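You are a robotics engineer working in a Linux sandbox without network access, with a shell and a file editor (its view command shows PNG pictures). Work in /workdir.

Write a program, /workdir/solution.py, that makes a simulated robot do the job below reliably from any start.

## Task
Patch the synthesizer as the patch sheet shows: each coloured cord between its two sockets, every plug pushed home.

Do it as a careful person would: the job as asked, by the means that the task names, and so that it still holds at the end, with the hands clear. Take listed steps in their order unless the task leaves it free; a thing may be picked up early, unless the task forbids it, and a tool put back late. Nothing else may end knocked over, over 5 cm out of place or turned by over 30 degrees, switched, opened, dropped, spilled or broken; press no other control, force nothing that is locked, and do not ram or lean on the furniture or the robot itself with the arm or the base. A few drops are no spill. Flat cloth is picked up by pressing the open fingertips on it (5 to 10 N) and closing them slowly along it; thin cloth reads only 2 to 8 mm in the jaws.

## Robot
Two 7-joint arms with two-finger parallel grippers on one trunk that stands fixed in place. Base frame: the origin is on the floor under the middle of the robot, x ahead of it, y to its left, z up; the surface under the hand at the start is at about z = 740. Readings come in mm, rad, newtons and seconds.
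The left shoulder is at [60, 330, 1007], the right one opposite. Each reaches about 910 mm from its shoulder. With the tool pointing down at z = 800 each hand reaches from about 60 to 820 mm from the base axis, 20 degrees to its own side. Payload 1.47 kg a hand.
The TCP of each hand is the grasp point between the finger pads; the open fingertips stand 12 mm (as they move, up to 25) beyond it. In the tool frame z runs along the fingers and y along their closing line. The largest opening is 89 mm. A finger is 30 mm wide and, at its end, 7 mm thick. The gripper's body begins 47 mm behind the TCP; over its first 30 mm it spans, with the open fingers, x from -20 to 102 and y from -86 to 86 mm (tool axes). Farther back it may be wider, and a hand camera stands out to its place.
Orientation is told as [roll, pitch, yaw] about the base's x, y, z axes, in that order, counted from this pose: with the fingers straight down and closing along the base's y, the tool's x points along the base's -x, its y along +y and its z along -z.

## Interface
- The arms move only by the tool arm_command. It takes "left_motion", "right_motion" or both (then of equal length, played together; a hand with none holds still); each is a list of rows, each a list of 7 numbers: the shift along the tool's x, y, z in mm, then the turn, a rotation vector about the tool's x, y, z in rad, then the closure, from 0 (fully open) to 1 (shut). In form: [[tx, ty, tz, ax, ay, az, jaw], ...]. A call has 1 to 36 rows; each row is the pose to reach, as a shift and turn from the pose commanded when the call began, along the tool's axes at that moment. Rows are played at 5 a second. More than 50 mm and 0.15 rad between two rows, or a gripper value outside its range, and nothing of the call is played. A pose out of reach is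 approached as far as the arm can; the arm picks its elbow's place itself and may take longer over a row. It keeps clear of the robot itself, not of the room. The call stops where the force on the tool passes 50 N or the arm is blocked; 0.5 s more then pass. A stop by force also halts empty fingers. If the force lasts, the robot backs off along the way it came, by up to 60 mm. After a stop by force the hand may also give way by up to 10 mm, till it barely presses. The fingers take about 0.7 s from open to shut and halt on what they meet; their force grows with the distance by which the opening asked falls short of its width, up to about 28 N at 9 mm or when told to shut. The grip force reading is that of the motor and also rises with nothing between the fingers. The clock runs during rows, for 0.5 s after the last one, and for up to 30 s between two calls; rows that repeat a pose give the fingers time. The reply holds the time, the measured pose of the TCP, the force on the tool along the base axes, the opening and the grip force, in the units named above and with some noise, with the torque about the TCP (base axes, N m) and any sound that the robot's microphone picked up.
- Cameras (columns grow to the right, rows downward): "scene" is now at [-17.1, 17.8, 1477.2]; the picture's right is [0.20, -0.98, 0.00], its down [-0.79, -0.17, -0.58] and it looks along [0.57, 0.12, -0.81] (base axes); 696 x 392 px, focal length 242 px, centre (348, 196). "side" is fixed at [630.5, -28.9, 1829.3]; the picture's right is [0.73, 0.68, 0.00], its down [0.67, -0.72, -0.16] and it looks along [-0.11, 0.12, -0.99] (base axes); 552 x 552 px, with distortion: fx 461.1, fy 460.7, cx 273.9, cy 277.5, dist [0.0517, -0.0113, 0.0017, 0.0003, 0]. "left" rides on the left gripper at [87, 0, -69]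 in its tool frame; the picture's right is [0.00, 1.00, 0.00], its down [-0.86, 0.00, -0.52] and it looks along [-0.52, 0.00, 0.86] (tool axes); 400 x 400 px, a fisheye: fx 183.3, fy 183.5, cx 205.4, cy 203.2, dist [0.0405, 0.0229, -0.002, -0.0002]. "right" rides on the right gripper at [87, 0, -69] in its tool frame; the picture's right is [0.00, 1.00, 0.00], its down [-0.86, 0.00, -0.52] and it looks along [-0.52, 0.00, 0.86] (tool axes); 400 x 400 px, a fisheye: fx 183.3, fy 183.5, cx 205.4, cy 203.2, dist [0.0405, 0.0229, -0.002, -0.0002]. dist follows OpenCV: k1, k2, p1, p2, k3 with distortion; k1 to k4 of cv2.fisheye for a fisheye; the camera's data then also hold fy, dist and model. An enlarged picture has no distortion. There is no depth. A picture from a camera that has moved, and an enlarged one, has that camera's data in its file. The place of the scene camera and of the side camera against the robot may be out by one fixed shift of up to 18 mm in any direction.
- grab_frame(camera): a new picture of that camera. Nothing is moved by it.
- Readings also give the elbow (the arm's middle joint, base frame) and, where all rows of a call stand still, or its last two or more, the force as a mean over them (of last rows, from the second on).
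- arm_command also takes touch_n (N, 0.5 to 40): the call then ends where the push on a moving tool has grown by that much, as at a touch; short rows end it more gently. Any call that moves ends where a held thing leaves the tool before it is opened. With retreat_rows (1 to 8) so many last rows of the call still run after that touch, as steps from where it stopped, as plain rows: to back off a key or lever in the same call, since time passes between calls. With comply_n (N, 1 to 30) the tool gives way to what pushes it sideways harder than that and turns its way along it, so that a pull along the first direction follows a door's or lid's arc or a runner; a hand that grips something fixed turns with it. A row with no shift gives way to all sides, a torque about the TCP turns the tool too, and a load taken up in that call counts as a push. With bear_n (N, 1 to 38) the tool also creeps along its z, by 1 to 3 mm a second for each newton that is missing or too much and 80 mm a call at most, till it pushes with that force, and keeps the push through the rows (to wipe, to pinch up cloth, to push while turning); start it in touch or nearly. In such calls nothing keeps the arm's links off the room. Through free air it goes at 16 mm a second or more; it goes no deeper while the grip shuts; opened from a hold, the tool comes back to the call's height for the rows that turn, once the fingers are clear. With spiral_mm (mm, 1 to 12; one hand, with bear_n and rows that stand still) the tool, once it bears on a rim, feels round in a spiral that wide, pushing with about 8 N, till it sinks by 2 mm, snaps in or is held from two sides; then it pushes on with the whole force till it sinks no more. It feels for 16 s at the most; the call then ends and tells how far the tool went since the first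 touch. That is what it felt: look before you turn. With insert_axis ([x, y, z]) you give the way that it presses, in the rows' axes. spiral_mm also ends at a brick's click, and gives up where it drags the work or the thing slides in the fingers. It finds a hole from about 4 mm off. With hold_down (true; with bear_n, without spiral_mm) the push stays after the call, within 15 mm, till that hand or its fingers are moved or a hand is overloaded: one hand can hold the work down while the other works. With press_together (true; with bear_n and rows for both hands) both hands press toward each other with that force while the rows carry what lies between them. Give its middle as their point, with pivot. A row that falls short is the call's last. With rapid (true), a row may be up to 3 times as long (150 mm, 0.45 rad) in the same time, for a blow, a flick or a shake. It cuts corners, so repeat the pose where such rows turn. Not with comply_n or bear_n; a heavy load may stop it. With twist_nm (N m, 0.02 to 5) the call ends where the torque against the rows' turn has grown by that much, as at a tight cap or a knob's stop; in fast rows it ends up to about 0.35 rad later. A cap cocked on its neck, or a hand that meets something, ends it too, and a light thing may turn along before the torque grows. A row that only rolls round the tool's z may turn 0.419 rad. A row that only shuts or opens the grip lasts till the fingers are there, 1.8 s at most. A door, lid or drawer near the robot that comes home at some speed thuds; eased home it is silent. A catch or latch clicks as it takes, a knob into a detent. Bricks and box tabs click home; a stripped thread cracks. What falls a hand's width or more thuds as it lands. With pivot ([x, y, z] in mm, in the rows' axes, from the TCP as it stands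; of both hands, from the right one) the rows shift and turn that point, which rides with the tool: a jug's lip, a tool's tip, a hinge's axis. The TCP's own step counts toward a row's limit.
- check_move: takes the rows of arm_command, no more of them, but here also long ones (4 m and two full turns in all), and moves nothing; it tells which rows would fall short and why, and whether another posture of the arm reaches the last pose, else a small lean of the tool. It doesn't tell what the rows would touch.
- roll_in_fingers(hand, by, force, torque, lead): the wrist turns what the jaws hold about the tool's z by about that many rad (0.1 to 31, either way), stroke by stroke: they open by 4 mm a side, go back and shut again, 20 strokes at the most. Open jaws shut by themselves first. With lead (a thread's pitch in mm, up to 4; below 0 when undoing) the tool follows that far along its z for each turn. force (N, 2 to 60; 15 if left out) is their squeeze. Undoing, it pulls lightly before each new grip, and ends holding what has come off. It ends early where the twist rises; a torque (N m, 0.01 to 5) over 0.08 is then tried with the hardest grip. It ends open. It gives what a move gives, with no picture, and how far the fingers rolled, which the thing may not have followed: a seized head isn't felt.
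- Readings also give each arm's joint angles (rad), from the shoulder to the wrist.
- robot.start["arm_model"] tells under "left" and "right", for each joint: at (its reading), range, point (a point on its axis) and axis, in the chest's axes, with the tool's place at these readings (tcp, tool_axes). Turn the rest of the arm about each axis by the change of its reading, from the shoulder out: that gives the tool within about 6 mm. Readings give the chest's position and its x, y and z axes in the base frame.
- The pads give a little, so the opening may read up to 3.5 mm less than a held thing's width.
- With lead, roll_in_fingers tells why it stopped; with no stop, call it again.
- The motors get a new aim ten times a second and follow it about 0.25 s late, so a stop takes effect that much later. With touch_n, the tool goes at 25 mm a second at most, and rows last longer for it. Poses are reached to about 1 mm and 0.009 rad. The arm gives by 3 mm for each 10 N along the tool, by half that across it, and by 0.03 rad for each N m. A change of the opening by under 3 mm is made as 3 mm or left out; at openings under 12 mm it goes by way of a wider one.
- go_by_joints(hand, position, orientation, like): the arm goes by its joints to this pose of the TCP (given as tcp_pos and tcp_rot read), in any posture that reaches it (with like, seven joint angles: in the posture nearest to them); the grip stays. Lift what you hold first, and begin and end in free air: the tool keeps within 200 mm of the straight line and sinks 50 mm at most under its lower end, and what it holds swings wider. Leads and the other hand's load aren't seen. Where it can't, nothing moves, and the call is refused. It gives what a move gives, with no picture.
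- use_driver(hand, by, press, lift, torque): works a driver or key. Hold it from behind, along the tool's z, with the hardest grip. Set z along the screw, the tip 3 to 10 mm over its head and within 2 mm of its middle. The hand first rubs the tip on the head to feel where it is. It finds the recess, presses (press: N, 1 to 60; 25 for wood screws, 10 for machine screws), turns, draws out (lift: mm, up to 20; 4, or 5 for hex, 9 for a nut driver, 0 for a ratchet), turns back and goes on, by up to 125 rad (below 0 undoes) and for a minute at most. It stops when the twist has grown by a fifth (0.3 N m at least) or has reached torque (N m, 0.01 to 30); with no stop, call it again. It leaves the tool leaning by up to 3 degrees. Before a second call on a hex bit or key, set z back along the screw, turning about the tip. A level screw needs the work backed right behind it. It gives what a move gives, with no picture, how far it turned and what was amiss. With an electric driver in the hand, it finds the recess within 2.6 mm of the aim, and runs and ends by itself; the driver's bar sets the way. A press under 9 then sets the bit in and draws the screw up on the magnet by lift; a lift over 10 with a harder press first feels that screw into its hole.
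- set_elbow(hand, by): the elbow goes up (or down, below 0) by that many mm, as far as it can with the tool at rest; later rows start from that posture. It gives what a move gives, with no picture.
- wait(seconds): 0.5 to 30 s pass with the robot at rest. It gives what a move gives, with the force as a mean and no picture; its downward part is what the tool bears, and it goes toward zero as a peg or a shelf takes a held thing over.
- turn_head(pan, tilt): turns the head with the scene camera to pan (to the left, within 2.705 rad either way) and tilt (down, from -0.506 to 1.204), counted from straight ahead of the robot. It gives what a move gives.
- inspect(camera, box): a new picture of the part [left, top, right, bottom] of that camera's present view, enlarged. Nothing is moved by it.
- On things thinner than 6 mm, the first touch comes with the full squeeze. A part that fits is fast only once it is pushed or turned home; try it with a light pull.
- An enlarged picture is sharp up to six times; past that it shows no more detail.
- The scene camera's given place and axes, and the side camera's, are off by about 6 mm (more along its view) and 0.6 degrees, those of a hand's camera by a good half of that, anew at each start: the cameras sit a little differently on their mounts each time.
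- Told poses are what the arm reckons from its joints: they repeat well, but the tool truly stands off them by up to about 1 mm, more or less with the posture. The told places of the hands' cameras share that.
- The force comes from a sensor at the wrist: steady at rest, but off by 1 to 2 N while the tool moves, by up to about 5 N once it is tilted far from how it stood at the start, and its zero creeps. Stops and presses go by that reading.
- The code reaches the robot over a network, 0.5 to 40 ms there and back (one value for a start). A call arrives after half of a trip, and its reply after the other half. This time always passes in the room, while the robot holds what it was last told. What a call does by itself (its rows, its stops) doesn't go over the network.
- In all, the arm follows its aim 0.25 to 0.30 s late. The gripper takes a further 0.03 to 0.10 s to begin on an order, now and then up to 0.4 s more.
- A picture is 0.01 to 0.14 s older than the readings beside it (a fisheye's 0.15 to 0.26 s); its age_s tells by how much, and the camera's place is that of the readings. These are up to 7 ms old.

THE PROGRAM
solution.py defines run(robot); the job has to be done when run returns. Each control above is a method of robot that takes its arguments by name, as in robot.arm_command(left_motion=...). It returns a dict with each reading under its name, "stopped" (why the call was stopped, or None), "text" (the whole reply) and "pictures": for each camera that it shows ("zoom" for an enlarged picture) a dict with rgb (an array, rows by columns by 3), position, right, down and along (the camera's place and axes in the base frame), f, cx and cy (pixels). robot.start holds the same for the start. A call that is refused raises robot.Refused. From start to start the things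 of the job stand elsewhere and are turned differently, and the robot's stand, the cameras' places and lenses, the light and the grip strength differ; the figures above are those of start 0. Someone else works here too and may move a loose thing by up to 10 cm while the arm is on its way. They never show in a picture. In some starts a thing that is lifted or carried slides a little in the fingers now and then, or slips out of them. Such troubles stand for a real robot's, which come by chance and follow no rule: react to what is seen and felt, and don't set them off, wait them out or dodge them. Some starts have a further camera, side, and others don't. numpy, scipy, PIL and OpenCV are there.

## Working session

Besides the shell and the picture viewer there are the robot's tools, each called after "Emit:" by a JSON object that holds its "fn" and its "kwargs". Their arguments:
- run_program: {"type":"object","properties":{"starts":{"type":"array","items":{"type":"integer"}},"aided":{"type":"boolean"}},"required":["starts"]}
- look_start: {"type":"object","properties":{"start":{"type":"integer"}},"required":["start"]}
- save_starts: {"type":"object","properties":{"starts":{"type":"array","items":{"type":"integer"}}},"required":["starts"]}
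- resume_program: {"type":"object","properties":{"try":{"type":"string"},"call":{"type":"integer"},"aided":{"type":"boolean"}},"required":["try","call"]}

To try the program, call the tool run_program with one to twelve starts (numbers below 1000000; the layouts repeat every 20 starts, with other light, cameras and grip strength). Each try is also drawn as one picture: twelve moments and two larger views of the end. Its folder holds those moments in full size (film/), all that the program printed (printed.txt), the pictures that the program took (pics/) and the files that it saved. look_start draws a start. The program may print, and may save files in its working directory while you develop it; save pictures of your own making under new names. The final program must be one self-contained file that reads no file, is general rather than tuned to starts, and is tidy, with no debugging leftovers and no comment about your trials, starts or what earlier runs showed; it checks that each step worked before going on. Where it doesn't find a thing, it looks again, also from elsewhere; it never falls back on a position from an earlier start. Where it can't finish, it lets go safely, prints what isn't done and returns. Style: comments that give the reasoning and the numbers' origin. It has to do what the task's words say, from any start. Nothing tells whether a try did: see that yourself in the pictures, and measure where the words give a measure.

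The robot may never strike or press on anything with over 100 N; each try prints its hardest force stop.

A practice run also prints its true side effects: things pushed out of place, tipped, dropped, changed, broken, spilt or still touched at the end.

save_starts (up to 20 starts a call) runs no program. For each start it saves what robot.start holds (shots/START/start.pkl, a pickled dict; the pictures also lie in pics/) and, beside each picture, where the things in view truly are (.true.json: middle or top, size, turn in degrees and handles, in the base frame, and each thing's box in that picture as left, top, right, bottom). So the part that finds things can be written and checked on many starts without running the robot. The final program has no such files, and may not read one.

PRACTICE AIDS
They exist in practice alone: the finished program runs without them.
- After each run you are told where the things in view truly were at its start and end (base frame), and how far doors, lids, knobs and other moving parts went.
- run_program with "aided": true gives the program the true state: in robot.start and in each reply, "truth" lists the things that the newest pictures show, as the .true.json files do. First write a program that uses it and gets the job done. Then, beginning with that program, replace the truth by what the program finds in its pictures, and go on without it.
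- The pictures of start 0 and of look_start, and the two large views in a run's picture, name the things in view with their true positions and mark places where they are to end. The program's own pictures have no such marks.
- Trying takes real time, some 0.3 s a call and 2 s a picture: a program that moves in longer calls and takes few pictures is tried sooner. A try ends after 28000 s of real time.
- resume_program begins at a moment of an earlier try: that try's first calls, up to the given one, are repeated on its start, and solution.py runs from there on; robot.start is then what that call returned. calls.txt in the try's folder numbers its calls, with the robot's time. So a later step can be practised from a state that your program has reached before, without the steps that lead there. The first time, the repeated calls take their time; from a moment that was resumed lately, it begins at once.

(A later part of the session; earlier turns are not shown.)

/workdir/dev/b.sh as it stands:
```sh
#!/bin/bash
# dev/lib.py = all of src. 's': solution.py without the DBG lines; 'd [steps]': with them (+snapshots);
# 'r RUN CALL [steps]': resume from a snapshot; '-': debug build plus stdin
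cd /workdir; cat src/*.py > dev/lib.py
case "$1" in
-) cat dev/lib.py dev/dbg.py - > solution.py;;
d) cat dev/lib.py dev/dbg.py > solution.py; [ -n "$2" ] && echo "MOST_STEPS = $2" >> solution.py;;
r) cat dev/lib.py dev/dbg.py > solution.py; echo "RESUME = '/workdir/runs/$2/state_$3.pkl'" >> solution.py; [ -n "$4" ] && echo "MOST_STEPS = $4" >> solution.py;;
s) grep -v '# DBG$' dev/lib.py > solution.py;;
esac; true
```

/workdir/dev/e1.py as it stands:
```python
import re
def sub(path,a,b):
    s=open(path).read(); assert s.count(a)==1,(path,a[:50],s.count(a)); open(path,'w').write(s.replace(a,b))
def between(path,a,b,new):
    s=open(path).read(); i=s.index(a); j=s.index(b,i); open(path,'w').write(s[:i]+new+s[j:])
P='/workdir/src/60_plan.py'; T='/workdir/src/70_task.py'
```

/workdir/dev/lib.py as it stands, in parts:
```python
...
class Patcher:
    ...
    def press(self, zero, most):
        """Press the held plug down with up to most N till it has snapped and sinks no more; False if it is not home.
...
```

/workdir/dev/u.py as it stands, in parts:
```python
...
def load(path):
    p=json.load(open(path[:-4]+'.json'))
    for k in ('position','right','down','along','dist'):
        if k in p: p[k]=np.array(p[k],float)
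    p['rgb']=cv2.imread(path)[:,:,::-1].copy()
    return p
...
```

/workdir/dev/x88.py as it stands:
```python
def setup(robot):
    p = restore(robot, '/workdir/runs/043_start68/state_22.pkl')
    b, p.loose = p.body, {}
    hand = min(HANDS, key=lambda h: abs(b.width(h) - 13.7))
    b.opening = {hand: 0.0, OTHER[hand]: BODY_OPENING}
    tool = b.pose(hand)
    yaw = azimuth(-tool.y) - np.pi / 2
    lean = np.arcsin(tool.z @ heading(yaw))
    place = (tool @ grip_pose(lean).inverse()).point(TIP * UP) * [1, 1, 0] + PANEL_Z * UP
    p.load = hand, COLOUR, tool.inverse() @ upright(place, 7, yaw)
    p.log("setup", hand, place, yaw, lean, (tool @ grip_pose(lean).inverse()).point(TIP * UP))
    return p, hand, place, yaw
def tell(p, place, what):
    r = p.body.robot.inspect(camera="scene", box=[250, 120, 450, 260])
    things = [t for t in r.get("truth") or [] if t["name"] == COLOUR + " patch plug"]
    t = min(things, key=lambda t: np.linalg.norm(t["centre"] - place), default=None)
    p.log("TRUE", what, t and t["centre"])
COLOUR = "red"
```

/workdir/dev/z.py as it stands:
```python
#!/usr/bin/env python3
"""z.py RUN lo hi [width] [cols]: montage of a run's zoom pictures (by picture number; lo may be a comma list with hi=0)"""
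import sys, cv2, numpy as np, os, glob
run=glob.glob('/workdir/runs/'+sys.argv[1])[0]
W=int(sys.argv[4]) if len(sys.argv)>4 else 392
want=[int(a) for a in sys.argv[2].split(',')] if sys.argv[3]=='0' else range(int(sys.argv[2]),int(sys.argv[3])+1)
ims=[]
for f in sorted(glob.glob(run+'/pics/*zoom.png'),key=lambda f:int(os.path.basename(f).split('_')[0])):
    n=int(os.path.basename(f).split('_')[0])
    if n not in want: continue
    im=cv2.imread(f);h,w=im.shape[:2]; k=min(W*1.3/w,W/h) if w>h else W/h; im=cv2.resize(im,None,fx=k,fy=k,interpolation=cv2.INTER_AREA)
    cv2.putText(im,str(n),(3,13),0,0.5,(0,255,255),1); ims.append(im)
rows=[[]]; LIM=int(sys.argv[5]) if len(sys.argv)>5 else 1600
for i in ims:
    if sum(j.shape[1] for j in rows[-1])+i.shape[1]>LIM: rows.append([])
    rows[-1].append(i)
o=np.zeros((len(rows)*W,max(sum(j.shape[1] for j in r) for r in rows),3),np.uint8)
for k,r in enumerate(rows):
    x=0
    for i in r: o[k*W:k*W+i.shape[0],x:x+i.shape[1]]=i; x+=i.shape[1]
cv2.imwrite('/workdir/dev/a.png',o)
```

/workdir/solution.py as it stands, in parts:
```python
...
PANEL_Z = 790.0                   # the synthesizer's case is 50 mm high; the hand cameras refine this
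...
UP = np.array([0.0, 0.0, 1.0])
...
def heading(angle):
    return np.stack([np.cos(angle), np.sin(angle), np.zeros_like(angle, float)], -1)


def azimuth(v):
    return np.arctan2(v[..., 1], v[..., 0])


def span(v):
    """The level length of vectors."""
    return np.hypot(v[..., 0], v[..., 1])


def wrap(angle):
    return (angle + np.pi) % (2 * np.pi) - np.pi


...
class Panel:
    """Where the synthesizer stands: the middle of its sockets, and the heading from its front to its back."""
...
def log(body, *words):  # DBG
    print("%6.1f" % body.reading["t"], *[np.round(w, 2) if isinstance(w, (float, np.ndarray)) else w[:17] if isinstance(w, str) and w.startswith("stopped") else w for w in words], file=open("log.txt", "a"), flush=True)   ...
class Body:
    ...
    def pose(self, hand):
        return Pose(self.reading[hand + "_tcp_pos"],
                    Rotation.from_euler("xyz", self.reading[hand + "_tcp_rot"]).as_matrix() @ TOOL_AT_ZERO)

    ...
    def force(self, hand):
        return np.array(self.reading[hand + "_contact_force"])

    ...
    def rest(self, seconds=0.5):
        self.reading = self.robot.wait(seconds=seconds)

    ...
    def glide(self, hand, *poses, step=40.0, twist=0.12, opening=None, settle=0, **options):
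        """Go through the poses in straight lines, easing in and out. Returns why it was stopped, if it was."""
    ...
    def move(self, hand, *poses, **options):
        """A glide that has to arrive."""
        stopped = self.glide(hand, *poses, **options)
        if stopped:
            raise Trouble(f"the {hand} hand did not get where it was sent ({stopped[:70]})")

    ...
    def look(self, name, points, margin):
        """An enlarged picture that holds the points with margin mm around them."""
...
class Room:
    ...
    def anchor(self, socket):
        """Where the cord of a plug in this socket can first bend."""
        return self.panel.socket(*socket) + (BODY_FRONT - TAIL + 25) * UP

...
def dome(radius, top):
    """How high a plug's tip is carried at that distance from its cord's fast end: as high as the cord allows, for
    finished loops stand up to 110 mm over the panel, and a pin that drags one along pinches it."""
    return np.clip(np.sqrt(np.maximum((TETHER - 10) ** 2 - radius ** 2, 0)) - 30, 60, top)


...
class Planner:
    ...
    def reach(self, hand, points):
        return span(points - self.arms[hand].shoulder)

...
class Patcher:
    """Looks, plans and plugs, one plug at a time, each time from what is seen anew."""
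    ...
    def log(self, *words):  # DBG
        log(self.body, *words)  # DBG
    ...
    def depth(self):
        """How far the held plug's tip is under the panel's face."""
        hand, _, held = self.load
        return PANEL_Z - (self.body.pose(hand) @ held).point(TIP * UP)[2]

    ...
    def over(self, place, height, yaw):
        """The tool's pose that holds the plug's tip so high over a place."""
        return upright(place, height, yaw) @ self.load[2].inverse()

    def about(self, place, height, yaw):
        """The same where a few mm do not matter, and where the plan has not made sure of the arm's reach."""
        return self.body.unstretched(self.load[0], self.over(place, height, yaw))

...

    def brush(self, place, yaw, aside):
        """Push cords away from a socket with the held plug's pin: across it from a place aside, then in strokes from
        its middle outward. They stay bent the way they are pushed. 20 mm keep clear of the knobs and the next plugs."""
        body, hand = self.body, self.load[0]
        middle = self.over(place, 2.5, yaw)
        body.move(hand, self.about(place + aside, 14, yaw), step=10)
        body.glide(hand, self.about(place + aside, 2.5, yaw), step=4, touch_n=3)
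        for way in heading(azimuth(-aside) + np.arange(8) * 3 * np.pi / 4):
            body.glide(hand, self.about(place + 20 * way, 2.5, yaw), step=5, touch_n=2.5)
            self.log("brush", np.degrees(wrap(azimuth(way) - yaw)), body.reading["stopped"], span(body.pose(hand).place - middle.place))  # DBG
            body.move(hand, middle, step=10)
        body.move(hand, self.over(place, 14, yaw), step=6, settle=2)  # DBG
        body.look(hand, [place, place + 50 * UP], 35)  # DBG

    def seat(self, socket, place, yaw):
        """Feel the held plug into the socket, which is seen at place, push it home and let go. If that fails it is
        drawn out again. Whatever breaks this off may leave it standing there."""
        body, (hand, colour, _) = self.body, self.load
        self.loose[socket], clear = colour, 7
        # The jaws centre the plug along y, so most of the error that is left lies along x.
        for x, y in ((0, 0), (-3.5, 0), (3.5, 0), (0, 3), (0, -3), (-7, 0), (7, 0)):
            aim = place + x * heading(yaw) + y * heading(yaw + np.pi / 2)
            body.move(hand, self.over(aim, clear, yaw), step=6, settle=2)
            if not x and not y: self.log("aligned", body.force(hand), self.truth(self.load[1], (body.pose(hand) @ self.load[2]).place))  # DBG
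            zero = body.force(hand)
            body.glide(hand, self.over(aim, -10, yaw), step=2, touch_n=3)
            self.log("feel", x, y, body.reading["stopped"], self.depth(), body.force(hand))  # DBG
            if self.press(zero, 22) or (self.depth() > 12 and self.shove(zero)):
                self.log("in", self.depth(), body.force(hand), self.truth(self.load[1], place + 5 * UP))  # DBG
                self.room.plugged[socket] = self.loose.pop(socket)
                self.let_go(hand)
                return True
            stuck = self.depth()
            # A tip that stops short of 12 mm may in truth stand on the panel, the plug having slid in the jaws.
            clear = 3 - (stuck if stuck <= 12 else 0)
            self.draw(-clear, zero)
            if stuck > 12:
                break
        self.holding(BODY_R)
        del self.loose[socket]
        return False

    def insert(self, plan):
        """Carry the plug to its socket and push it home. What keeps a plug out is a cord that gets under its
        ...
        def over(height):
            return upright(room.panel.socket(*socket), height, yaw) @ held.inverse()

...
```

```bash
cd /workdir
cat dev/p.py; python3 - <<'E'
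import json,glob,cv2,numpy as np
ims=[]
for f in sorted(glob.glob('/workdir/runs/050_start88/pics/*_zoom.json')):
    j=json.load(open(f)); p=np.array(j['position'])
    if p[2]<1200:
        im=cv2.resize(cv2.imread(f[:-5]+'.png'),(330,330)); cv2.putText(im,f.split('/')[-1][:3],(3,18),0,0.6,(0,255,255),2); ims.append(im)
while len(ims)%5: ims.append(0*ims[0])
cv2.imwrite('/workdir/dev/a.png',np.vstack([np.hstack(ims[i:i+5]) for i in range(0,len(ims),5)]))
E
```

```text
#!/usr/bin/env python3
"""p.py RUN t0 t1 [size] [maxwidth]: montage of the zoom pictures taken between two robot times"""
import sys, glob, os, subprocess
run=sys.argv[1]; t0,t1=float(sys.argv[2]),float(sys.argv[3])
calls=[l.split() for l in open(f'/workdir/runs/{run}/calls.txt')]
times=[float(c[1]) for c in calls if c[3]=='inspect']
nums=sorted(int(os.path.basename(f).split('_')[0]) for f in glob.glob(f'/workdir/runs/{run}/pics/*zoom.png'))
times=times[len(times)-len(nums):]
sel=[(n,t) for n,t in zip(nums,times) if t0<=t<=t1]
print(sel)
subprocess.run(['python3','/workdir/dev/z.py',run,','.join(str(n) for n,t in sel),'0']+sys.argv[4:])
```

View /workdir/dev/a.png

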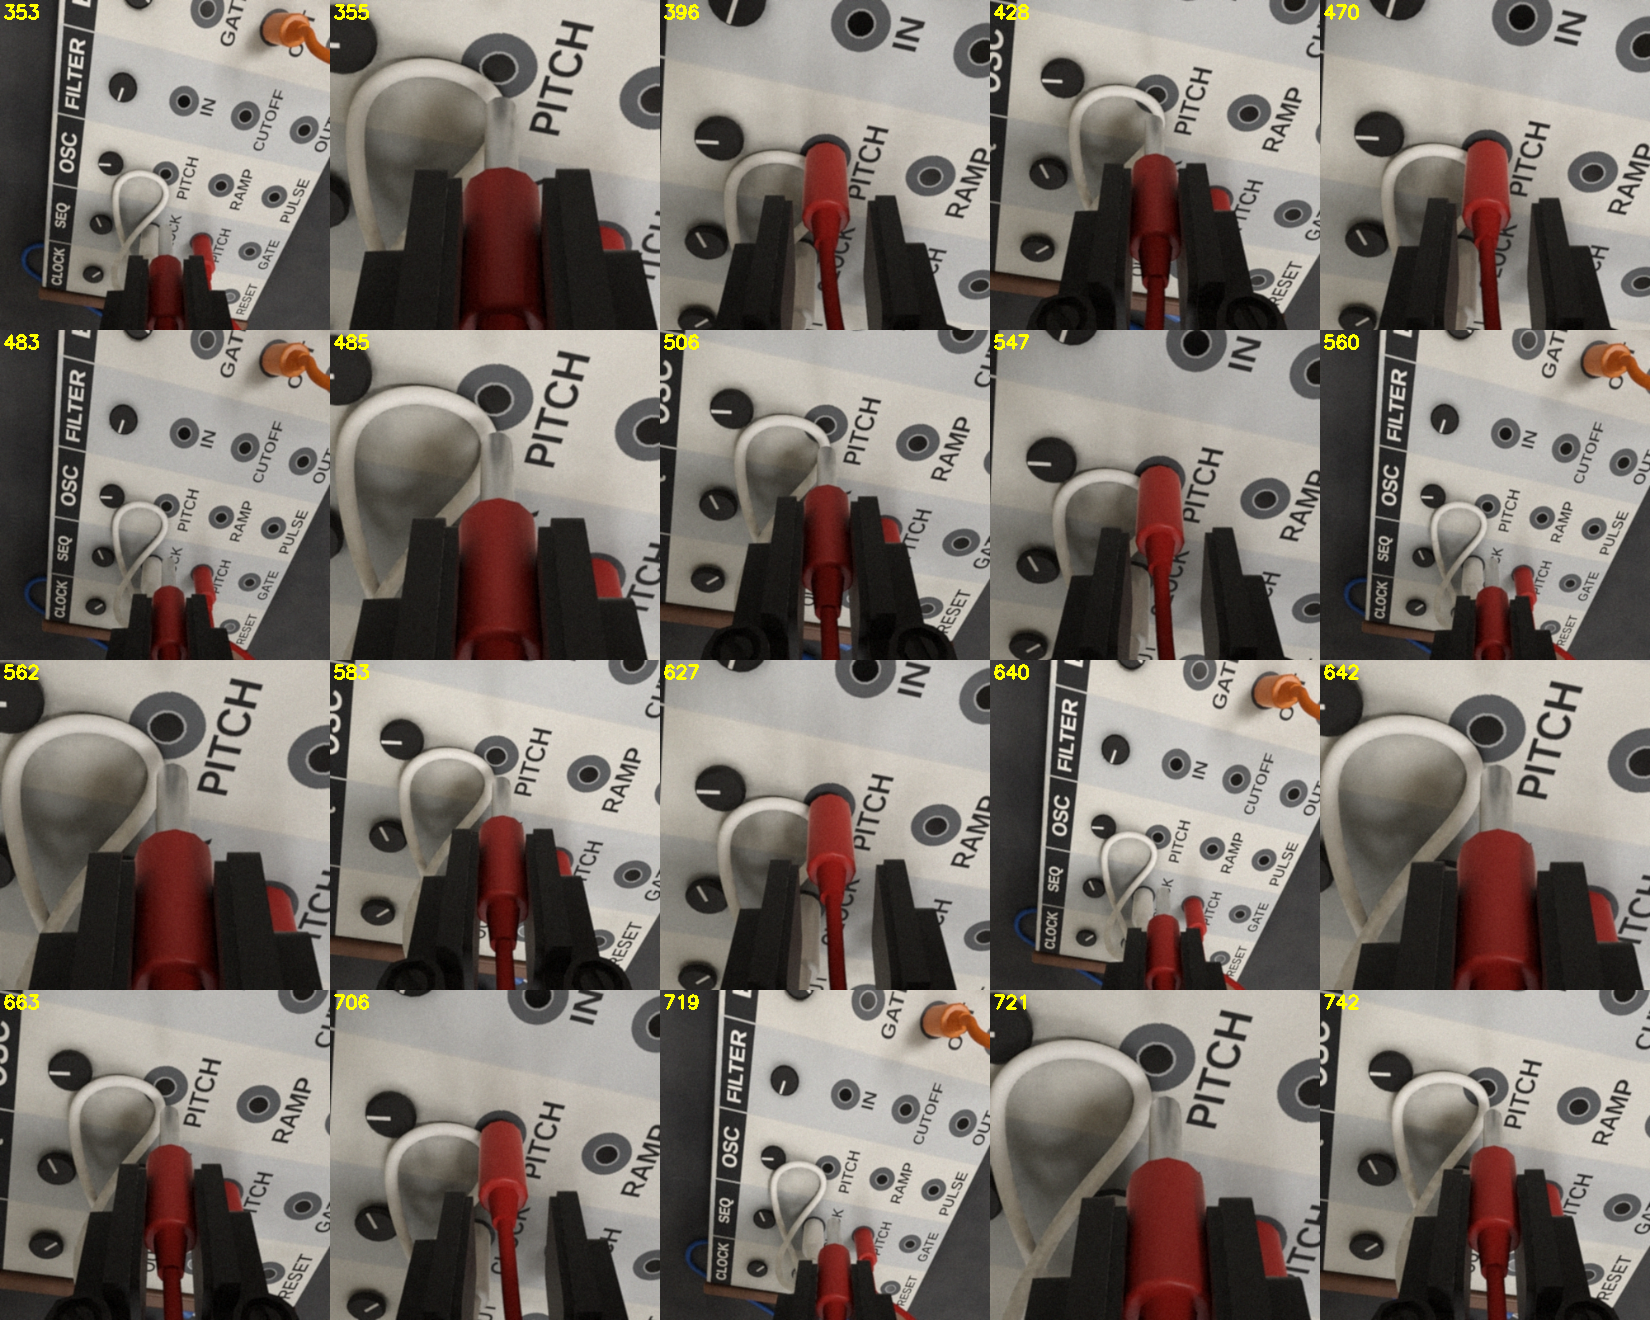

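```bash
cd /workdir; cat src/58_room.py; sed -n 1,60p src/00_head.py
cat > dev/x88run.py <<'E'
def run(robot):
    p, hand, place, yaw = setup(robot); b = p.body
    def see(what):
        b.move(hand, p.over(place, 50, yaw), step=15, settle=1)
        b.look(hand, [place], 55); 
        r = b.robot.inspect(camera="scene", box=[300, 130, 400, 210])
        p.log("SEE", what, [t["centre"] for t in r["truth"] if t["name"] == "white patch cord"])
    def stroke(a, z, h=2.5):
        a, z = place + [*a, 0], place + [*z, 0]
        b.move(hand, p.about(a, 50, yaw), p.about(a, 14, yaw), step=15)
        b.glide(hand, p.about(a, h, yaw), step=4, touch_n=3)
        s = b.glide(hand, p.about(z, h, yaw), step=5, touch_n=4)
        p.log("stroke", a - place, z - place, s, (b.pose(hand) @ p.load[2]).place - z, b.force(hand))
        b.look(hand, [place], 55)
        b.move(hand, p.about(z, 30, yaw), step=10)
        see(str(z - place))
    see("start")
    stroke((-8, -12), (14, 26))
    stroke((10, 14), (-28, -30))
    stroke((10, 14), (-45, -15))
    stroke((8, 14), (5, -45))
    stroke((-20, -12), (14, 26))
E
dev/b.sh - < <(cat dev/x88.py dev/x88run.py); python3 -m py_compile solution.py
```

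```text
# ---------------------------------------------------------------------------------------------------- the room

class Room:
    """What is known of the table and the things on it."""

    def __init__(self, panel, sheet, table):
        self.panel, self.sheet, self.table = panel, sheet, table
        self.home = panel.middle
        self.plugged = {}  # socket: colour
        self.litter = {}   # colour: the points of the table where that cord was last seen

    def floor(self, point):
        return PANEL_Z if self.panel.outside(point) < 0 else TABLE_Z

    def anchor(self, socket):
        """Where the cord of a plug in this socket can first bend."""
        return self.panel.socket(*socket) + (BODY_FRONT - TAIL + 25) * UP

    def free(self, points, but):
        """The level distance from the points to the nearest lying cord of any colour but one, up to 200 mm."""
        spots = np.vstack([[[1e4, 1e4]], *(spots for colour, spots in self.litter.items() if colour != but)])
        return np.minimum(spatial.cKDTree(spots).query(points[..., :2])[0], 200)

    def corner_over(self, colour):
        """The corner of the case that a cord was last seen to lie within 60 mm of, or None."""
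        distances = span(self.panel.corners()[:, None, :2] - self.litter[colour]).min(1, initial=np.inf)
        return self.panel.corners()[distances.argmin()] if distances.min() < 60 else None

    def leeway(self):
        """How far the case is from the sheet's foot."""
        return self.sheet.distance(np.linspace(*self.panel.corners()[2:], 9) + (TABLE_Z - PANEL_Z) * UP).min()

    def hurdle(self, socket, way):
        """How high the tip of a cord's first plug is carried to a socket. Plugs stand 40 mm high, but the lower it
        comes in, from the heading way, the less the other one is dragged after it."""
        place = self.panel.socket(*socket)
        near = [distance_to_segment(self.panel.socket(*s), place, place + 200 * heading(way)) for s in self.plugged]
        return 60.0 if min(near, default=99) < 26 else 30.0

    def crowding(self, balls):
        """The cost of an arm's nearness to the table, the case, its plugs, the sheet and the robot's trunk."""
        height, aside = balls[..., 2], self.panel.outside(balls)
        behind = (balls - self.panel.middle) @ self.panel.back > 1.5 * ROW_PITCH  # there the knobs stand, 20 mm high
        case = np.hypot(np.maximum(aside, 0), np.maximum(height - PANEL_Z - 20 * behind, 0))
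        hard = np.minimum(height - TABLE_Z, case)
        for socket in self.plugged:
            place = self.panel.socket(*socket)
            hard = np.minimum(hard, distance_to_segment(balls, place, place + 25 * UP) + 2)
        trunk = (balls[..., 0] - BALL_R)[..., :len(HAND_BALLS)].min(-1)
        # The fingers' ball has to come close. For the rest of the arm, the cords that arch over the panel count too.
        arches = np.hypot(np.maximum(aside + 20, 0), np.maximum(height - PANEL_Z - 90, 0)) - BALL_R
        return (worse((hard - BALL_R)[..., 0], 5, -10) + worse((hard - BALL_R)[..., 1:].min(-1), 22, -8)
                + worse((self.sheet.distance(balls) - BALL_R).min(-1), 50, 10) + worse(trunk, 170, 90)
                + bool(self.plugged) * np.clip(-arches[..., 3:].min(-1) / 15, 0, 3))


"""Patch the synthesizer as its patch sheet shows.

A plug lies flat but has to go in upright, between other plugs, so it is handed over: one hand (the picker) pinches
the pin and turns the plug tip down; the other (the setter) takes the body from behind, closing at right angles to
the picker, which centres the plug both ways, and pushes it into the socket until it snaps.
Lengths are in mm and angles in rad, in the base frame unless said otherwise.
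"""
import collections
import copy
import re  # DBG
import functools
import itertools
from types import SimpleNamespace as Plan

import cv2
import numpy as np
from scipy import ndimage, optimize, spatial
from scipy.spatial.transform import Rotation

TABLE_Z = 740.0                   # the table top, from the task's description
PANEL_Z = 790.0                   # the synthesizer's case is 50 mm high; the hand cameras refine this
ROW_PITCH, COL_PITCH = 37.0, 46.0  # 3 x 6 sockets, measured with the hand cameras; row 0 is at the back, column 0 left
SOCKETS = [(row, col) for row in range(3) for col in range(6)]
RING_R = 8.3                      # a socket shows as a dark hole in a grey ring
CASE = (-62.0, 110.0, 152.0)      # the case's front, back and half width, from the middle of the sockets

# A plug along its axis, counted from its middle toward the tip: strain relief, body, pin.
TAIL, BODY_BACK, BODY_FRONT, TIP = -35.0, -25.0, 5.0, 35.0
BODY_R, PIN_R = 7.0, 3.2

UP = np.array([0.0, 0.0, 1.0])
HANDS = ("left", "right")
OTHER = {"left": "right", "right": "left"}
SIDE = {"left": 1.0, "right": -1.0}


class Trouble(Exception):
    """A step did not work; the message says what was seen or felt."""


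# ---------------------------------------------------------------------------------------------------- geometry

def unit(v):
    v = np.asarray(v, float)
    return v / np.linalg.norm(v, axis=-1, keepdims=True)


def limit(v, length):
    return v * length / max(length, np.linalg.norm(v))


def heading(angle):
    return np.stack([np.cos(angle), np.sin(angle), np.zeros_like(angle, float)], -1)


def azimuth(v):
    return np.arctan2(v[..., 1], v[..., 0])


def span(v):
```

Emit:
{"fn": "resume_program", "kwargs": {"try": "045_start88", "call": 305, "aided": true}}

```text
start 88: the program ran to its end; ended at 647 s after 43 calls; force stops 0; side effects: pat red lead a is still touched; pat red lead is still touched; picture: runs/051_start88/film.png
truly, at the start (base frame, mm): white patch cord middle [617.0, -249.0, 743.0]; white patch plug middle [523.0, -293.0, 747.0], turned -53.0 degrees; white patch plug middle [546.0, -325.0, 747.0], turned -54.0 degrees; red patch cord middle [804.0, 197.0, 743.0]; red patch plug middle [703.0, 224.0, 747.0], turned -93.0 degrees; red patch plug middle [701.0, 184.0, 747.0], turned -94.0 degrees; yellow patch cord middle [810.0, -484.0, 743.0]; yellow patch plug middle [716.0, -438.0, 747.0], turned -105.0 degrees; yellow patch plug middle [706.0, -476.0, 747.0], turned -105.0 degrees; blue patch cord middle [681.0, 92.0, 743.0]; blue patch plug middle [602.0, 161.0, 747.0], turned -120.0 degrees; blue patch plug middle [582.0, 127.0, 747.0], turned -120.0 degrees; green patch cord middle [616.0, 400.0, 743.0]; green patch plug middle [512.0, 411.0, 747.0], turned -84.0 degrees; green patch plug middle [516.0, 371.0, 747.0], turned -84.0 degrees; orange patch cord middle [692.0, -417.0, 743.0]
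truly, at the end (base frame, mm): white patch cord middle [642.0, -14.0, 816.0]; white patch plug middle [634.0, 34.0, 795.0], turned 134.0 degrees; white patch plug middle [632.0, -12.0, 795.0], turned 36.0 degrees; red patch cord middle [585.0, -11.0, 920.0]; red patch plug middle [630.0, -58.0, 876.0], turned 33.0 degrees; red patch plug middle [595.0, -11.0, 795.0], turned 65.0 degrees; yellow patch cord middle [810.0, -484.0, 743.0]; yellow patch plug middle [716.0, -438.0, 747.0], turned -105.0 degrees; yellow patch plug middle [706.0, -476.0, 747.0], turned -105.0 degrees; blue patch cord middle [681.0, 92.0, 743.0]; blue patch plug middle [602.0, 161.0, 747.0], turned -120.0 degrees; blue patch plug middle [582.0, 127.0, 747.0], turned -120.0 degrees; green patch cord middle [616.0, 400.0, 743.0]; green patch plug middle [512.0, 411.0, 747.0], turned -84.0 degrees; green patch plug middle [516.0, 371.0, 747.0], turned -84.0 degrees; orange patch cord middle [547.0, -170.0, 870.0]
```

```bash
cd /workdir; cat > dev/mz.py <<'E'
import json,glob,cv2,numpy as np,sys
run,size,cols=sys.argv[1],int(sys.argv[2]),int(sys.argv[3]); ims=[]
for f in sorted(glob.glob('/workdir/runs/%s/pics/*_zoom.json'%run)):
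    j=json.load(open(f)); p=np.array(j['position'])
    if p[2]<1200 or len(sys.argv)>4:
        im=cv2.resize(cv2.imread(f[:-5]+'.png'),(size,size)); cv2.putText(im,f.split('/')[-1][:3],(3,18),0,0.6,(0,255,255),2); ims.append(im)
while len(ims)%cols: ims.append(0*ims[0])
cv2.imwrite('/workdir/dev/a.png',np.vstack([np.hstack(ims[i:i+cols]) for i in range(0,len(ims),cols)]))
E
d=$(ls -d runs/*_start88 | tail -1); echo $d; cat $d/log.txt | cut -c1-150; python3 dev/mz.py $(basename $d) 280 6 all
```

```text
runs/051_start88
 599.6 setup left [629.62 -57.85 790.  ] -1.39 -0.0 [629.62 -57.85 797.9 ]
 601.2 SEE start [[642.0, -14.0, 816.0]]
 606.9 stroke [ -8. -12.   0.] [14. 26.  0.] None [-0.7  0.5 37.5] [-0.3 -0.3  0. ]
 609.9 SEE [14. 26.  0.] [[642.0, -14.0, 816.0]]
 616.1 stroke [10. 14.  0.] [-28. -30.   0.] None [ 0.   0.6 38. ] [ 0.  -0.3 -0.1]
 619.3 SEE [-28. -30.   0.] [[642.0, -14.0, 816.0]]
 625.7 stroke [10. 14.  0.] [-45. -15.   0.] None [-0.2  0.4 37.8] [ 0.1 -0.1  0.2]
 628.9 SEE [-45. -15.   0.] [[642.0, -14.0, 816.0]]
 632.0 drawn in 12
 635.0 stroke [ 8. 14.  0.] [  5. -45.   0.] None [-9.5  7.7 37.8] [ 0.  -0.3  0. ]
 635.0 drawn in 16
 638.0 SEE [  5. -45.   0.] [[642.0, -14.0, 816.0]]
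 644.0 stroke [-20. -12.   0.] [14. 26.  0.] None [ 0.2  0.6 36.9] [-0.2 -0.6  0.1]
 647.0 SEE [14. 26.  0.] [[642.0, -14.0, 816.0]]
```

View /workdir/dev/a.png

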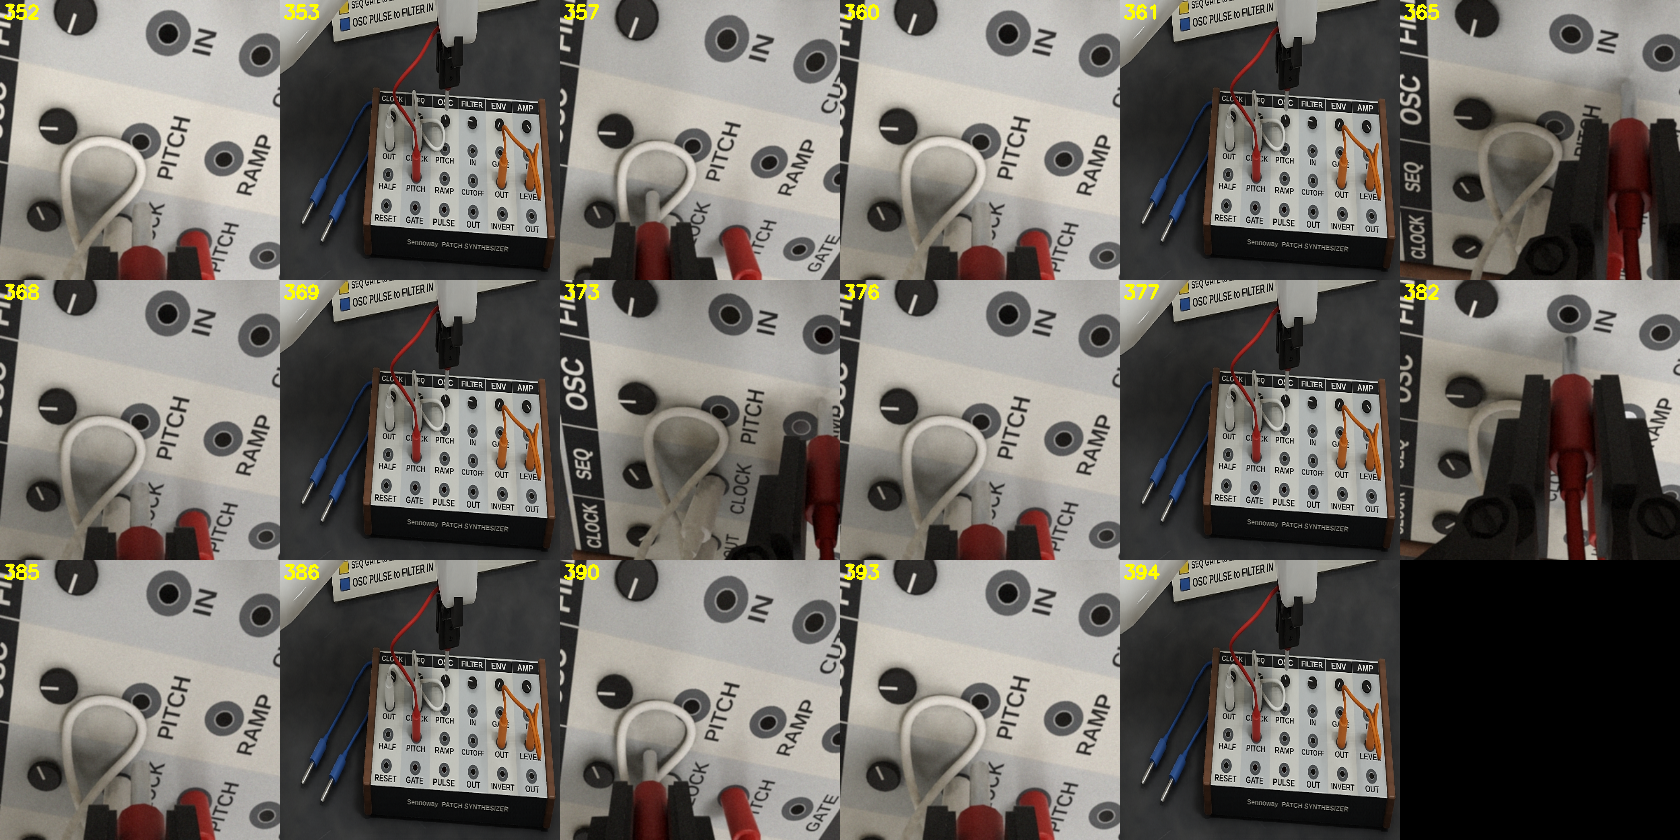

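```bash
cd /workdir; cat > dev/x88run.py <<'E'
def run(robot):
    p, hand, place, yaw = setup(robot); b = p.body
    def see(what):
        b.move(hand, p.over(place, 50, yaw), step=15, settle=1)
        b.look(hand, [place], 55); 
    def touch(a):
        a = place + [*a, 0]
        b.move(hand, p.about(a, 14, yaw), p.about(a, 6, yaw), step=15)
        s = b.glide(hand, p.about(a, -8, yaw), step=1.5, touch_n=2)
        p.log("touch", a - place, s, p.depth(), b.force(hand)); tell(p, a, "touch")
        d = p.depth()
        b.move(hand, p.about(a, 14, yaw), step=15)
        return -d
    def stroke(a, z, h):
        a, z = place + [*a, 0], place + [*z, 0]
        b.move(hand, p.about(a, 50, yaw), p.about(a, 14, yaw), step=15)
        b.glide(hand, p.about(a, h, yaw), step=4, touch_n=3)
        p.log("down", p.depth(), b.force(hand))
        s = b.glide(hand, p.about(z, h, yaw), step=5, touch_n=4)
        p.log("stroke", a - place, z - place, s, (b.pose(hand) @ p.load[2]).place - z, b.force(hand))
        b.look(hand, [place], 55)
        b.move(hand, p.about(z, 30, yaw), step=10)
        see(str(z - place))
    see("start")
    hs = [touch(a) for a in ((-12, 0), (0, -12), (0, 12), (7, 0), (0, -6))]
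    h = min(hs[:3]) + 0.7
    stroke((-8, -12), (10, 17), h)
    stroke((-8, -12), (14, 26), h)
    stroke((14, 20), (-14, -14), h)
    stroke((10, 14), (-28, -30), h)
    stroke((-20, -12), (14, 14), h)
E
dev/b.sh - < <(cat dev/x88.py dev/x88run.py); python3 -m py_compile solution.py
```

```text
(no output)
```

Emit:
{"fn": "resume_program", "kwargs": {"try": "045_start88", "call": 305, "aided": true}}

```text
start 88: the program ran to its end; ended at 668 s after 57 calls; force stops 0; side effects: pat red lead a is still touched; pat red lead is still touched; picture: runs/052_start88/film.png
truly, at the start (base frame, mm): white patch cord middle [617.0, -249.0, 743.0]; white patch plug middle [523.0, -293.0, 747.0], turned -53.0 degrees; white patch plug middle [546.0, -325.0, 747.0], turned -54.0 degrees; red patch cord middle [804.0, 197.0, 743.0]; red patch plug middle [703.0, 224.0, 747.0], turned -93.0 degrees; red patch plug middle [701.0, 184.0, 747.0], turned -94.0 degrees; yellow patch cord middle [810.0, -484.0, 743.0]; yellow patch plug middle [716.0, -438.0, 747.0], turned -105.0 degrees; yellow patch plug middle [706.0, -476.0, 747.0], turned -105.0 degrees; blue patch cord middle [681.0, 92.0, 743.0]; blue patch plug middle [602.0, 161.0, 747.0], turned -120.0 degrees; blue patch plug middle [582.0, 127.0, 747.0], turned -120.0 degrees; green patch cord middle [616.0, 400.0, 743.0]; green patch plug middle [512.0, 411.0, 747.0], turned -84.0 degrees; green patch plug middle [516.0, 371.0, 747.0], turned -84.0 degrees; orange patch cord middle [692.0, -417.0, 743.0]
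truly, at the end (base frame, mm): white patch cord middle [647.0, -14.0, 817.0]; white patch plug middle [634.0, 34.0, 795.0], turned 134.0 degrees; white patch plug middle [632.0, -12.0, 795.0], turned 36.0 degrees; red patch cord middle [585.0, -11.0, 920.0]; red patch plug middle [630.0, -59.0, 877.0], turned 32.0 degrees; red patch plug middle [595.0, -11.0, 795.0], turned 65.0 degrees; yellow patch cord middle [810.0, -484.0, 743.0]; yellow patch plug middle [716.0, -438.0, 747.0], turned -105.0 degrees; yellow patch plug middle [706.0, -476.0, 747.0], turned -105.0 degrees; blue patch cord middle [681.0, 92.0, 743.0]; blue patch plug middle [602.0, 161.0, 747.0], turned -120.0 degrees; blue patch plug middle [582.0, 127.0, 747.0], turned -120.0 degrees; green patch cord middle [616.0, 400.0, 743.0]; green patch plug middle [512.0, 411.0, 747.0], turned -84.0 degrees; green patch plug middle [516.0, 371.0, 747.0], turned -84.0 degrees; orange patch cord middle [547.0, -170.0, 870.0]
```

```bash
cd /workdir; d=$(ls -d runs/*_start88 | tail -1); echo $d; cat $d/log.txt | cut -c1-150; python3 dev/mz.py $(basename $d) 280 6
```

```text
runs/052_start88
 599.6 setup left [629.62 -57.85 790.  ] -1.39 -0.0 [629.62 -57.85 797.9 ]
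 605.1 stop left 2 [617.7 -58.1 854.6] [ 0.2 -0.2  6.7] [-0.2 -0.2  0.8]  row 8 (left hand): the force on the tool changed by as much as was as
 605.1 touch [-12.   0.   0.] stopped in row 8  1.3 [-0.2 -0.2  0.8]
 605.1 TRUE touch [618.0, -58.0, 825.0]
 609.3 stop left 2 [629.9 -70.3 854.4] [ 0.4 -0.4  6.5] [-0.4  0.   0.4]  row 8 (left hand): the force on the tool changed by as much as was as
 609.3 touch [  0. -12.   0.] stopped in row 8  1.5 [-0.4  0.   0.4]
 609.3 TRUE touch [630.0, -71.0, 825.0]
 614.0 stop left 2 [629.3 -45.6 854.5] [-0.2  0.3  6.6] [ 0.  -0.1  0.9]  row 8 (left hand): the force on the tool changed by as much as was as
 614.0 touch [ 0. 12.  0.] stopped in row 8  1.4 [ 0.  -0.1  0.9]
 614.0 TRUE touch [630.0, -46.0, 825.0]
 618.1 stop left 2 [637.1 -57.9 857.1] [0.6 0.  9.2] [-0.2 -0.1  3. ]  row 7 (left hand): the force on the tool changed by as much as was as
 618.1 touch [7. 0. 0.] stopped in row 7  -1.2 [-0.2 -0.1  3. ]
 618.1 TRUE touch [638.0, -58.0, 828.0]
 622.2 stop left 2 [630.1 -64.  854.3] [ 0.6 -0.1  6.4] [-0.2 -0.1  0.6]  row 9 (left hand): the force on the tool changed by as much as was as
 622.2 touch [ 0. -6.  0.] stopped in row 9  1.6 [-0.2 -0.1  0.6]
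 622.2 TRUE touch [630.0, -64.0, 825.0]
 626.6 down 1.1 [-0.2 -0.3  0. ]
 628.8 stroke [ -8. -12.   0.] [10. 17.  0.] None [ 0.29 -0.19 34.1 ] [-0.3 -0.3  0.1]
 634.9 down 0.6 [-0.2 -0.3  0.1]
 637.5 stroke [ -8. -12.   0.] [14. 26.  0.] None [ 1.00e-02 -6.00e-02  3.47e+01] [-0.3 -0.3  0. ]
 644.1 down 1.2 [-0.3 -0.5  0.1]
 646.3 stop left 4 [625.7 -59.2 856. ] [10.2 12.7  0.9] [-0.2 -0.3  0.1]  row 8 (left hand): the force on the tool changed by as much as was as
 646.3 stroke [14. 20.  0.] [-14. -14.   0.] stopped in row 8  [10.42 12.68 35.1 ] [-0.2 -0.3  0.1]
 652.3 down 0.7 [-0.2 -0.2  0.1]
 655.5 stroke [10. 14.  0.] [-28. -30.   0.] None [-0.4  0.7 34.5] [-0.3  0.   0.2]
 662.2 down 1.2 [-0.2 -0.4  0.5]
 664.8 stroke [-20. -12.   0.] [14. 14.  0.] None [ 0.3  0.2 34. ] [-0.3 -0.2  0.2]
```

View /workdir/dev/a.png

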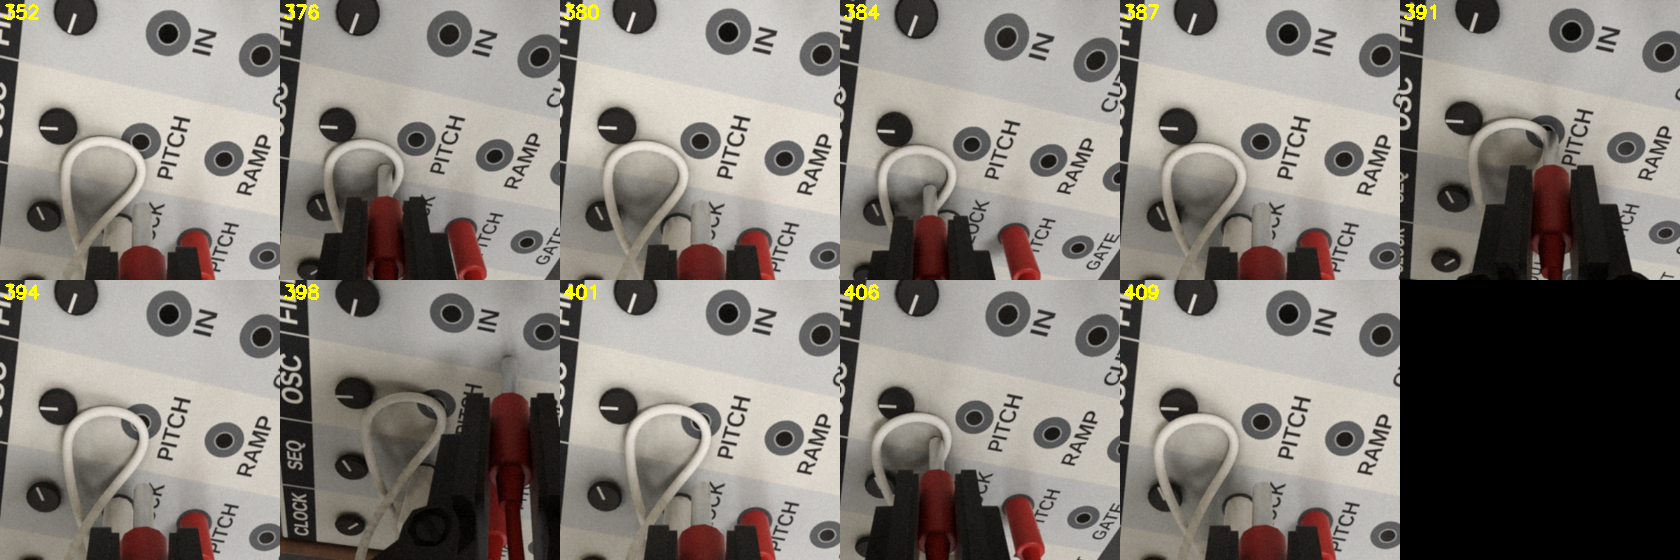

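```bash
cd /workdir; python3 - <<'E'
exec(open('/workdir/dev/e1.py').read())
between(T,"    def brush(self, place, yaw, aside):","    def seat(self, socket, place, yaw):",'''    def sound(self, place, yaw):
        """The place at the height at which the held plug's tip meets the panel. It feels beside the socket, three
        times in case it meets a cord."""
        body, hand, depths = self.body, self.load[0], []
        for way in heading(azimuth(body.arms[hand].shoulder - place) + np.array([-1.5, 0.0, 1.5])):
            above = self.about(place + 12 * way, 9, yaw)
            body.move(hand, above, step=10)
            body.glide(hand, above + -17 * UP, step=1.5, touch_n=2)
            depths.append(self.depth())
            body.move(hand, above, step=10)
        self.log("sound", np.array(depths))  # DBG
        return place * [1, 1, 0] + (PANEL_Z - max(depths)) * UP

    def brush(self, place, yaw, aside):
        """Push cords away from a socket with the held plug's pin: across it from a place aside, then in strokes from
        its middle outward. They stay bent the way they are pushed. 20 mm keep clear of the knobs and the next plugs.
        The round tip takes a lying cord along only within 1 mm of the panel, and rides over it in the end; so it comes
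        back higher than the cord's 4 mm."""
        body, hand, place = self.body, self.load[0], self.sound(place, yaw)
        for i, way in enumerate(heading(azimuth(-aside) + np.arange(8) * 3 * np.pi / 4)):
            start = self.over(place, 0.7, yaw) if i else self.about(place + aside, 0.7, yaw)
            body.move(hand, start + 7 * UP, step=10)
            body.glide(hand, start, step=3, touch_n=3)
            body.glide(hand, self.about(place + 20 * way, 0.7, yaw), step=5, touch_n=4)
            self.log("brush", np.degrees(wrap(azimuth(way) - yaw)), body.reading["stopped"], span(body.pose(hand).place - self.over(place, 0.7, yaw).place), body.force(hand))  # DBG
            body.move(hand, body.pose(hand) + 7 * UP, step=7)
        body.move(hand, self.over(place, 14, yaw), step=6, settle=2)  # DBG
        body.look(hand, [place, place + 50 * UP], 35)  # DBG

''')
E
cat > dev/x88run.py <<'E'
def run(robot):
    p, hand, place, yaw = setup(robot); b = p.body
    press = Patcher.press
    def told(self, zero, most):
        ok = press(self, zero, most); p.log("press", most, ok); tell(p, place, "pressed"); return ok
    Patcher.press = told
    Patcher.locate_panel = Patcher.refine_panel = lambda *a: None
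    globals()["ring_centre"] = lambda *a: None
    shift, socket = place - p.room.panel.socket(0, 2), Panel.socket
    Panel.socket = lambda self, *a: socket(self, *a) + shift
    p.room.plugged.update({(0, 0): "white", (0, 1): "white", (1, 1): "red", (1, 4): "orange", (1, 5): "orange"})
    top = np.interp(p.planner.reach(hand, place), (665, 690), (120, 60))
    height = dome(span(place - p.room.anchor((1, 1))), top); p.log("height", height)
    try:
        p.insert(Plan(socket=(0, 2), yaw=yaw, height=height, top=height, vias=[]))
    except Trouble as t:
        p.log("TROUBLE", str(t))
    b.rest(3); tell(p, place, "end")
    b.look("scene", place, 60)
E
dev/b.sh - < <(cat dev/x88.py dev/x88run.py); python3 -m py_compile solution.py
```

```text
(no output)
```

Emit:
{"fn": "resume_program", "kwargs": {"try": "045_start88", "call": 305, "aided": true}}

```text
start 88: the program ran to its end; ended at 759 s after 124 calls; force stops 0; side effects: none; picture: runs/053_start88/film.png
truly, at the start (base frame, mm): white patch cord middle [617.0, -249.0, 743.0]; white patch plug middle [523.0, -293.0, 747.0], turned -53.0 degrees; white patch plug middle [546.0, -325.0, 747.0], turned -54.0 degrees; red patch cord middle [804.0, 197.0, 743.0]; red patch plug middle [703.0, 224.0, 747.0], turned -93.0 degrees; red patch plug middle [701.0, 184.0, 747.0], turned -94.0 degrees; yellow patch cord middle [810.0, -484.0, 743.0]; yellow patch plug middle [716.0, -438.0, 747.0], turned -105.0 degrees; yellow patch plug middle [706.0, -476.0, 747.0], turned -105.0 degrees; blue patch cord middle [681.0, 92.0, 743.0]; blue patch plug middle [602.0, 161.0, 747.0], turned -120.0 degrees; blue patch plug middle [582.0, 127.0, 747.0], turned -120.0 degrees; green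 patch cord middle [616.0, 400.0, 743.0]; green patch plug middle [512.0, 411.0, 747.0], turned -84.0 degrees; green patch plug middle [516.0, 371.0, 747.0], turned -84.0 degrees; orange patch cord middle [692.0, -417.0, 743.0]
truly, at the end (base frame, mm): white patch cord middle [646.0, -11.0, 816.0]; white patch plug middle [634.0, 34.0, 795.0], turned 134.0 degrees; white patch plug middle [632.0, -12.0, 795.0], turned 36.0 degrees; red patch cord middle [568.0, -47.0, 864.0]; red patch plug middle [630.0, -58.0, 795.0], turned 36.0 degrees; red patch plug middle [595.0, -11.0, 795.0], turned 65.0 degrees; yellow patch cord middle [810.0, -484.0, 743.0]; yellow patch plug middle [716.0, -438.0, 747.0], turned -105.0 degrees; yellow patch plug middle [706.0, -476.0, 747.0], turned -105.0 degrees; blue patch cord middle [681.0, 92.0, 743.0]; blue patch plug middle [602.0, 161.0, 747.0], turned -120.0 degrees; blue patch plug middle [582.0, 127.0, 747.0], turned -120.0 degrees; green patch cord middle [616.0, 400.0, 743.0]; green patch plug middle [512.0, 411.0, 747.0], turned -84.0 degrees; green patch plug middle [516.0, 371.0, 747.0], turned -84.0 degrees; orange patch cord middle [547.0, -170.0, 870.0]
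```

```bash
cd /workdir; d=$(ls -d runs/*_start88 | tail -1); echo $d; grep -v "nudge" $d/log.txt | cut -c1-130; tail -22 $d/log.txt | cut -c1-100;  python3 dev/mz.py $(basename $d) 280 6
```

```text
runs/053_start88
 599.6 setup left [629.62 -57.85 790.  ] -1.39 -0.0 [629.62 -57.85 797.9 ]
 599.6 height 62.3
 603.5 hover 13.6 [-0.2 -0.3 -0.1] [ 0.7   0.91 -0.22  0.84  0.17  1.4  -0.86]
 605.5 ring None
 606.9 aligned [-0.1 -0.5  0.3] ('TRUE-est', [0.5, -1.1, 1.7], 32.0, 0)
 609.5 feel 0 0 None 10.9 [-0.5  0.3  0.1]
 628.8 press 22 False
 628.8 TRUE pressed [630.0, -58.0, 799.0]
 636.0 shove 8.1 26.59 20.7 [ 0.4 -0.4  1.1]
 644.3    note ['heard: snap']
 650.6 press 38 False
 650.6 TRUE pressed [630.0, -58.0, 797.0]
 655.4 regrip 13.6 1.1
 660.1    note ['heard: pop']
 664.9 AGAIN
 668.3 stop left 2 [635.8 -44.5 854.7] [ 0.11 -0.1   6.57] [-0.4 -0.4  0.4]  row 10 (left hand): the force on the tool changed by 
 673.0 stop left 2 [619.8 -48.4 854.8] [ 0.07 -0.39  6.67] [-0.5 -0.2  0.4]  row 11 (left hand): the force on the tool changed by 
 677.6 stop left 2 [622.5 -64.2 854.9] [ 0.29 -0.02  6.77] [-0.1 -0.4  0.5]  row 10 (left hand): the force on the tool changed by 
 678.5 sound [1.43 1.33 1.23]
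 682.7 brush -100.1 None 20.15 [-0.2 -0.5  0.1]
 688.0 brush 34.9 None 20.07 [-0.2 -0.3  0.2]
 693.3 brush 169.9 None 19.87 [-0.4 -0.5 -0.1]
 698.2 brush -55.1 None 19.93 [-0.3  0.   0.3]
 702.9 brush 79.9 None 19.95 [-0.1 -0.5  0.1]
 707.6 brush -145.1 None 19.53 [-0.2 -0.1  0.3]
 712.4 brush -10.1 None 19.93 [-0.5 -0.1  0. ]
 717.3 brush 124.9 None 19.89 [-0.6 -0.1  0.2]
 721.3 aligned [-0.3 -0.3  0.2] ('TRUE-est', [0.8, -0.1, 1.7], 36.0, 1)
 723.7 feel 0 0 stopped in row 10 5.03 [-0.2 -1.   0. ]
 734.4    note ['heard: snap']
 744.0 pull 31.43 -0.02 -2.3
 744.0 press 22 True
 744.0 TRUE pressed [630.0, -58.0, 795.0]
 744.0 in 31.45 [ 0.  -0.3 -2.1] ('TRUE-est', [0.4, -0.2, 0.0], 36.0, 0)
 758.7 TRUE end [630.0, -58.0, 795.0]
 726.1   nudge 4.0 11.93 [-0.1  0.2  1.3]
 727.3   nudge 4.0 14.93 [-0.5  0.2  2.8]
 728.5   nudge 4.0 18.32 [-0.4 -0.6  2.8]
 729.6   nudge 4.0 20.05 [-0.7  0.4  6.3]
 730.8   nudge 4.0 21.24 [-1.5  0.7  8.9]
 732.0   nudge 4.0 25.64 [-1.5  0.9  8.8]
 733.2   nudge 4.0 29.44 [-0.1  0.   8.9]
 734.4    note ['heard: snap']
 734.4   nudge 4.0 31.44 [-0.8  0.8 11.4]
 735.5   nudge 4.0 31.43 [-2.7  1.2 16.1]
 736.7   nudge 2.34 31.43 [-2.5  1.7 17.9]
 738.1   nudge -7.0 31.41 [ 4.3 -3.2  8.6]
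 739.3   nudge -4.3 31.43 [ 3.  -2.7  3.6]
 740.5   nudge -1.8 31.44 [ 1.6 -1.5  2.5]
 741.6   nudge -1.25 31.44 [ 2.5 -0.4  2.2]
 742.8   nudge -1.1 31.45 [0.3 0.4 0.4]
 744.0   nudge -0.8 31.45 [ 0.3  0.  -2.3]
 744.0 pull 31.43 -0.02 -2.3
 744.0 press 22 True
 744.0 TRUE pressed [630.0, -58.0, 795.0]
 744.0 in 31.45 [ 0.  -0.3 -2.1] ('TRUE-est', [0.4, -0.2, 0.0], 36.0, 0)
 758.7 TRUE end [630.0, -58.0, 795.0]
```

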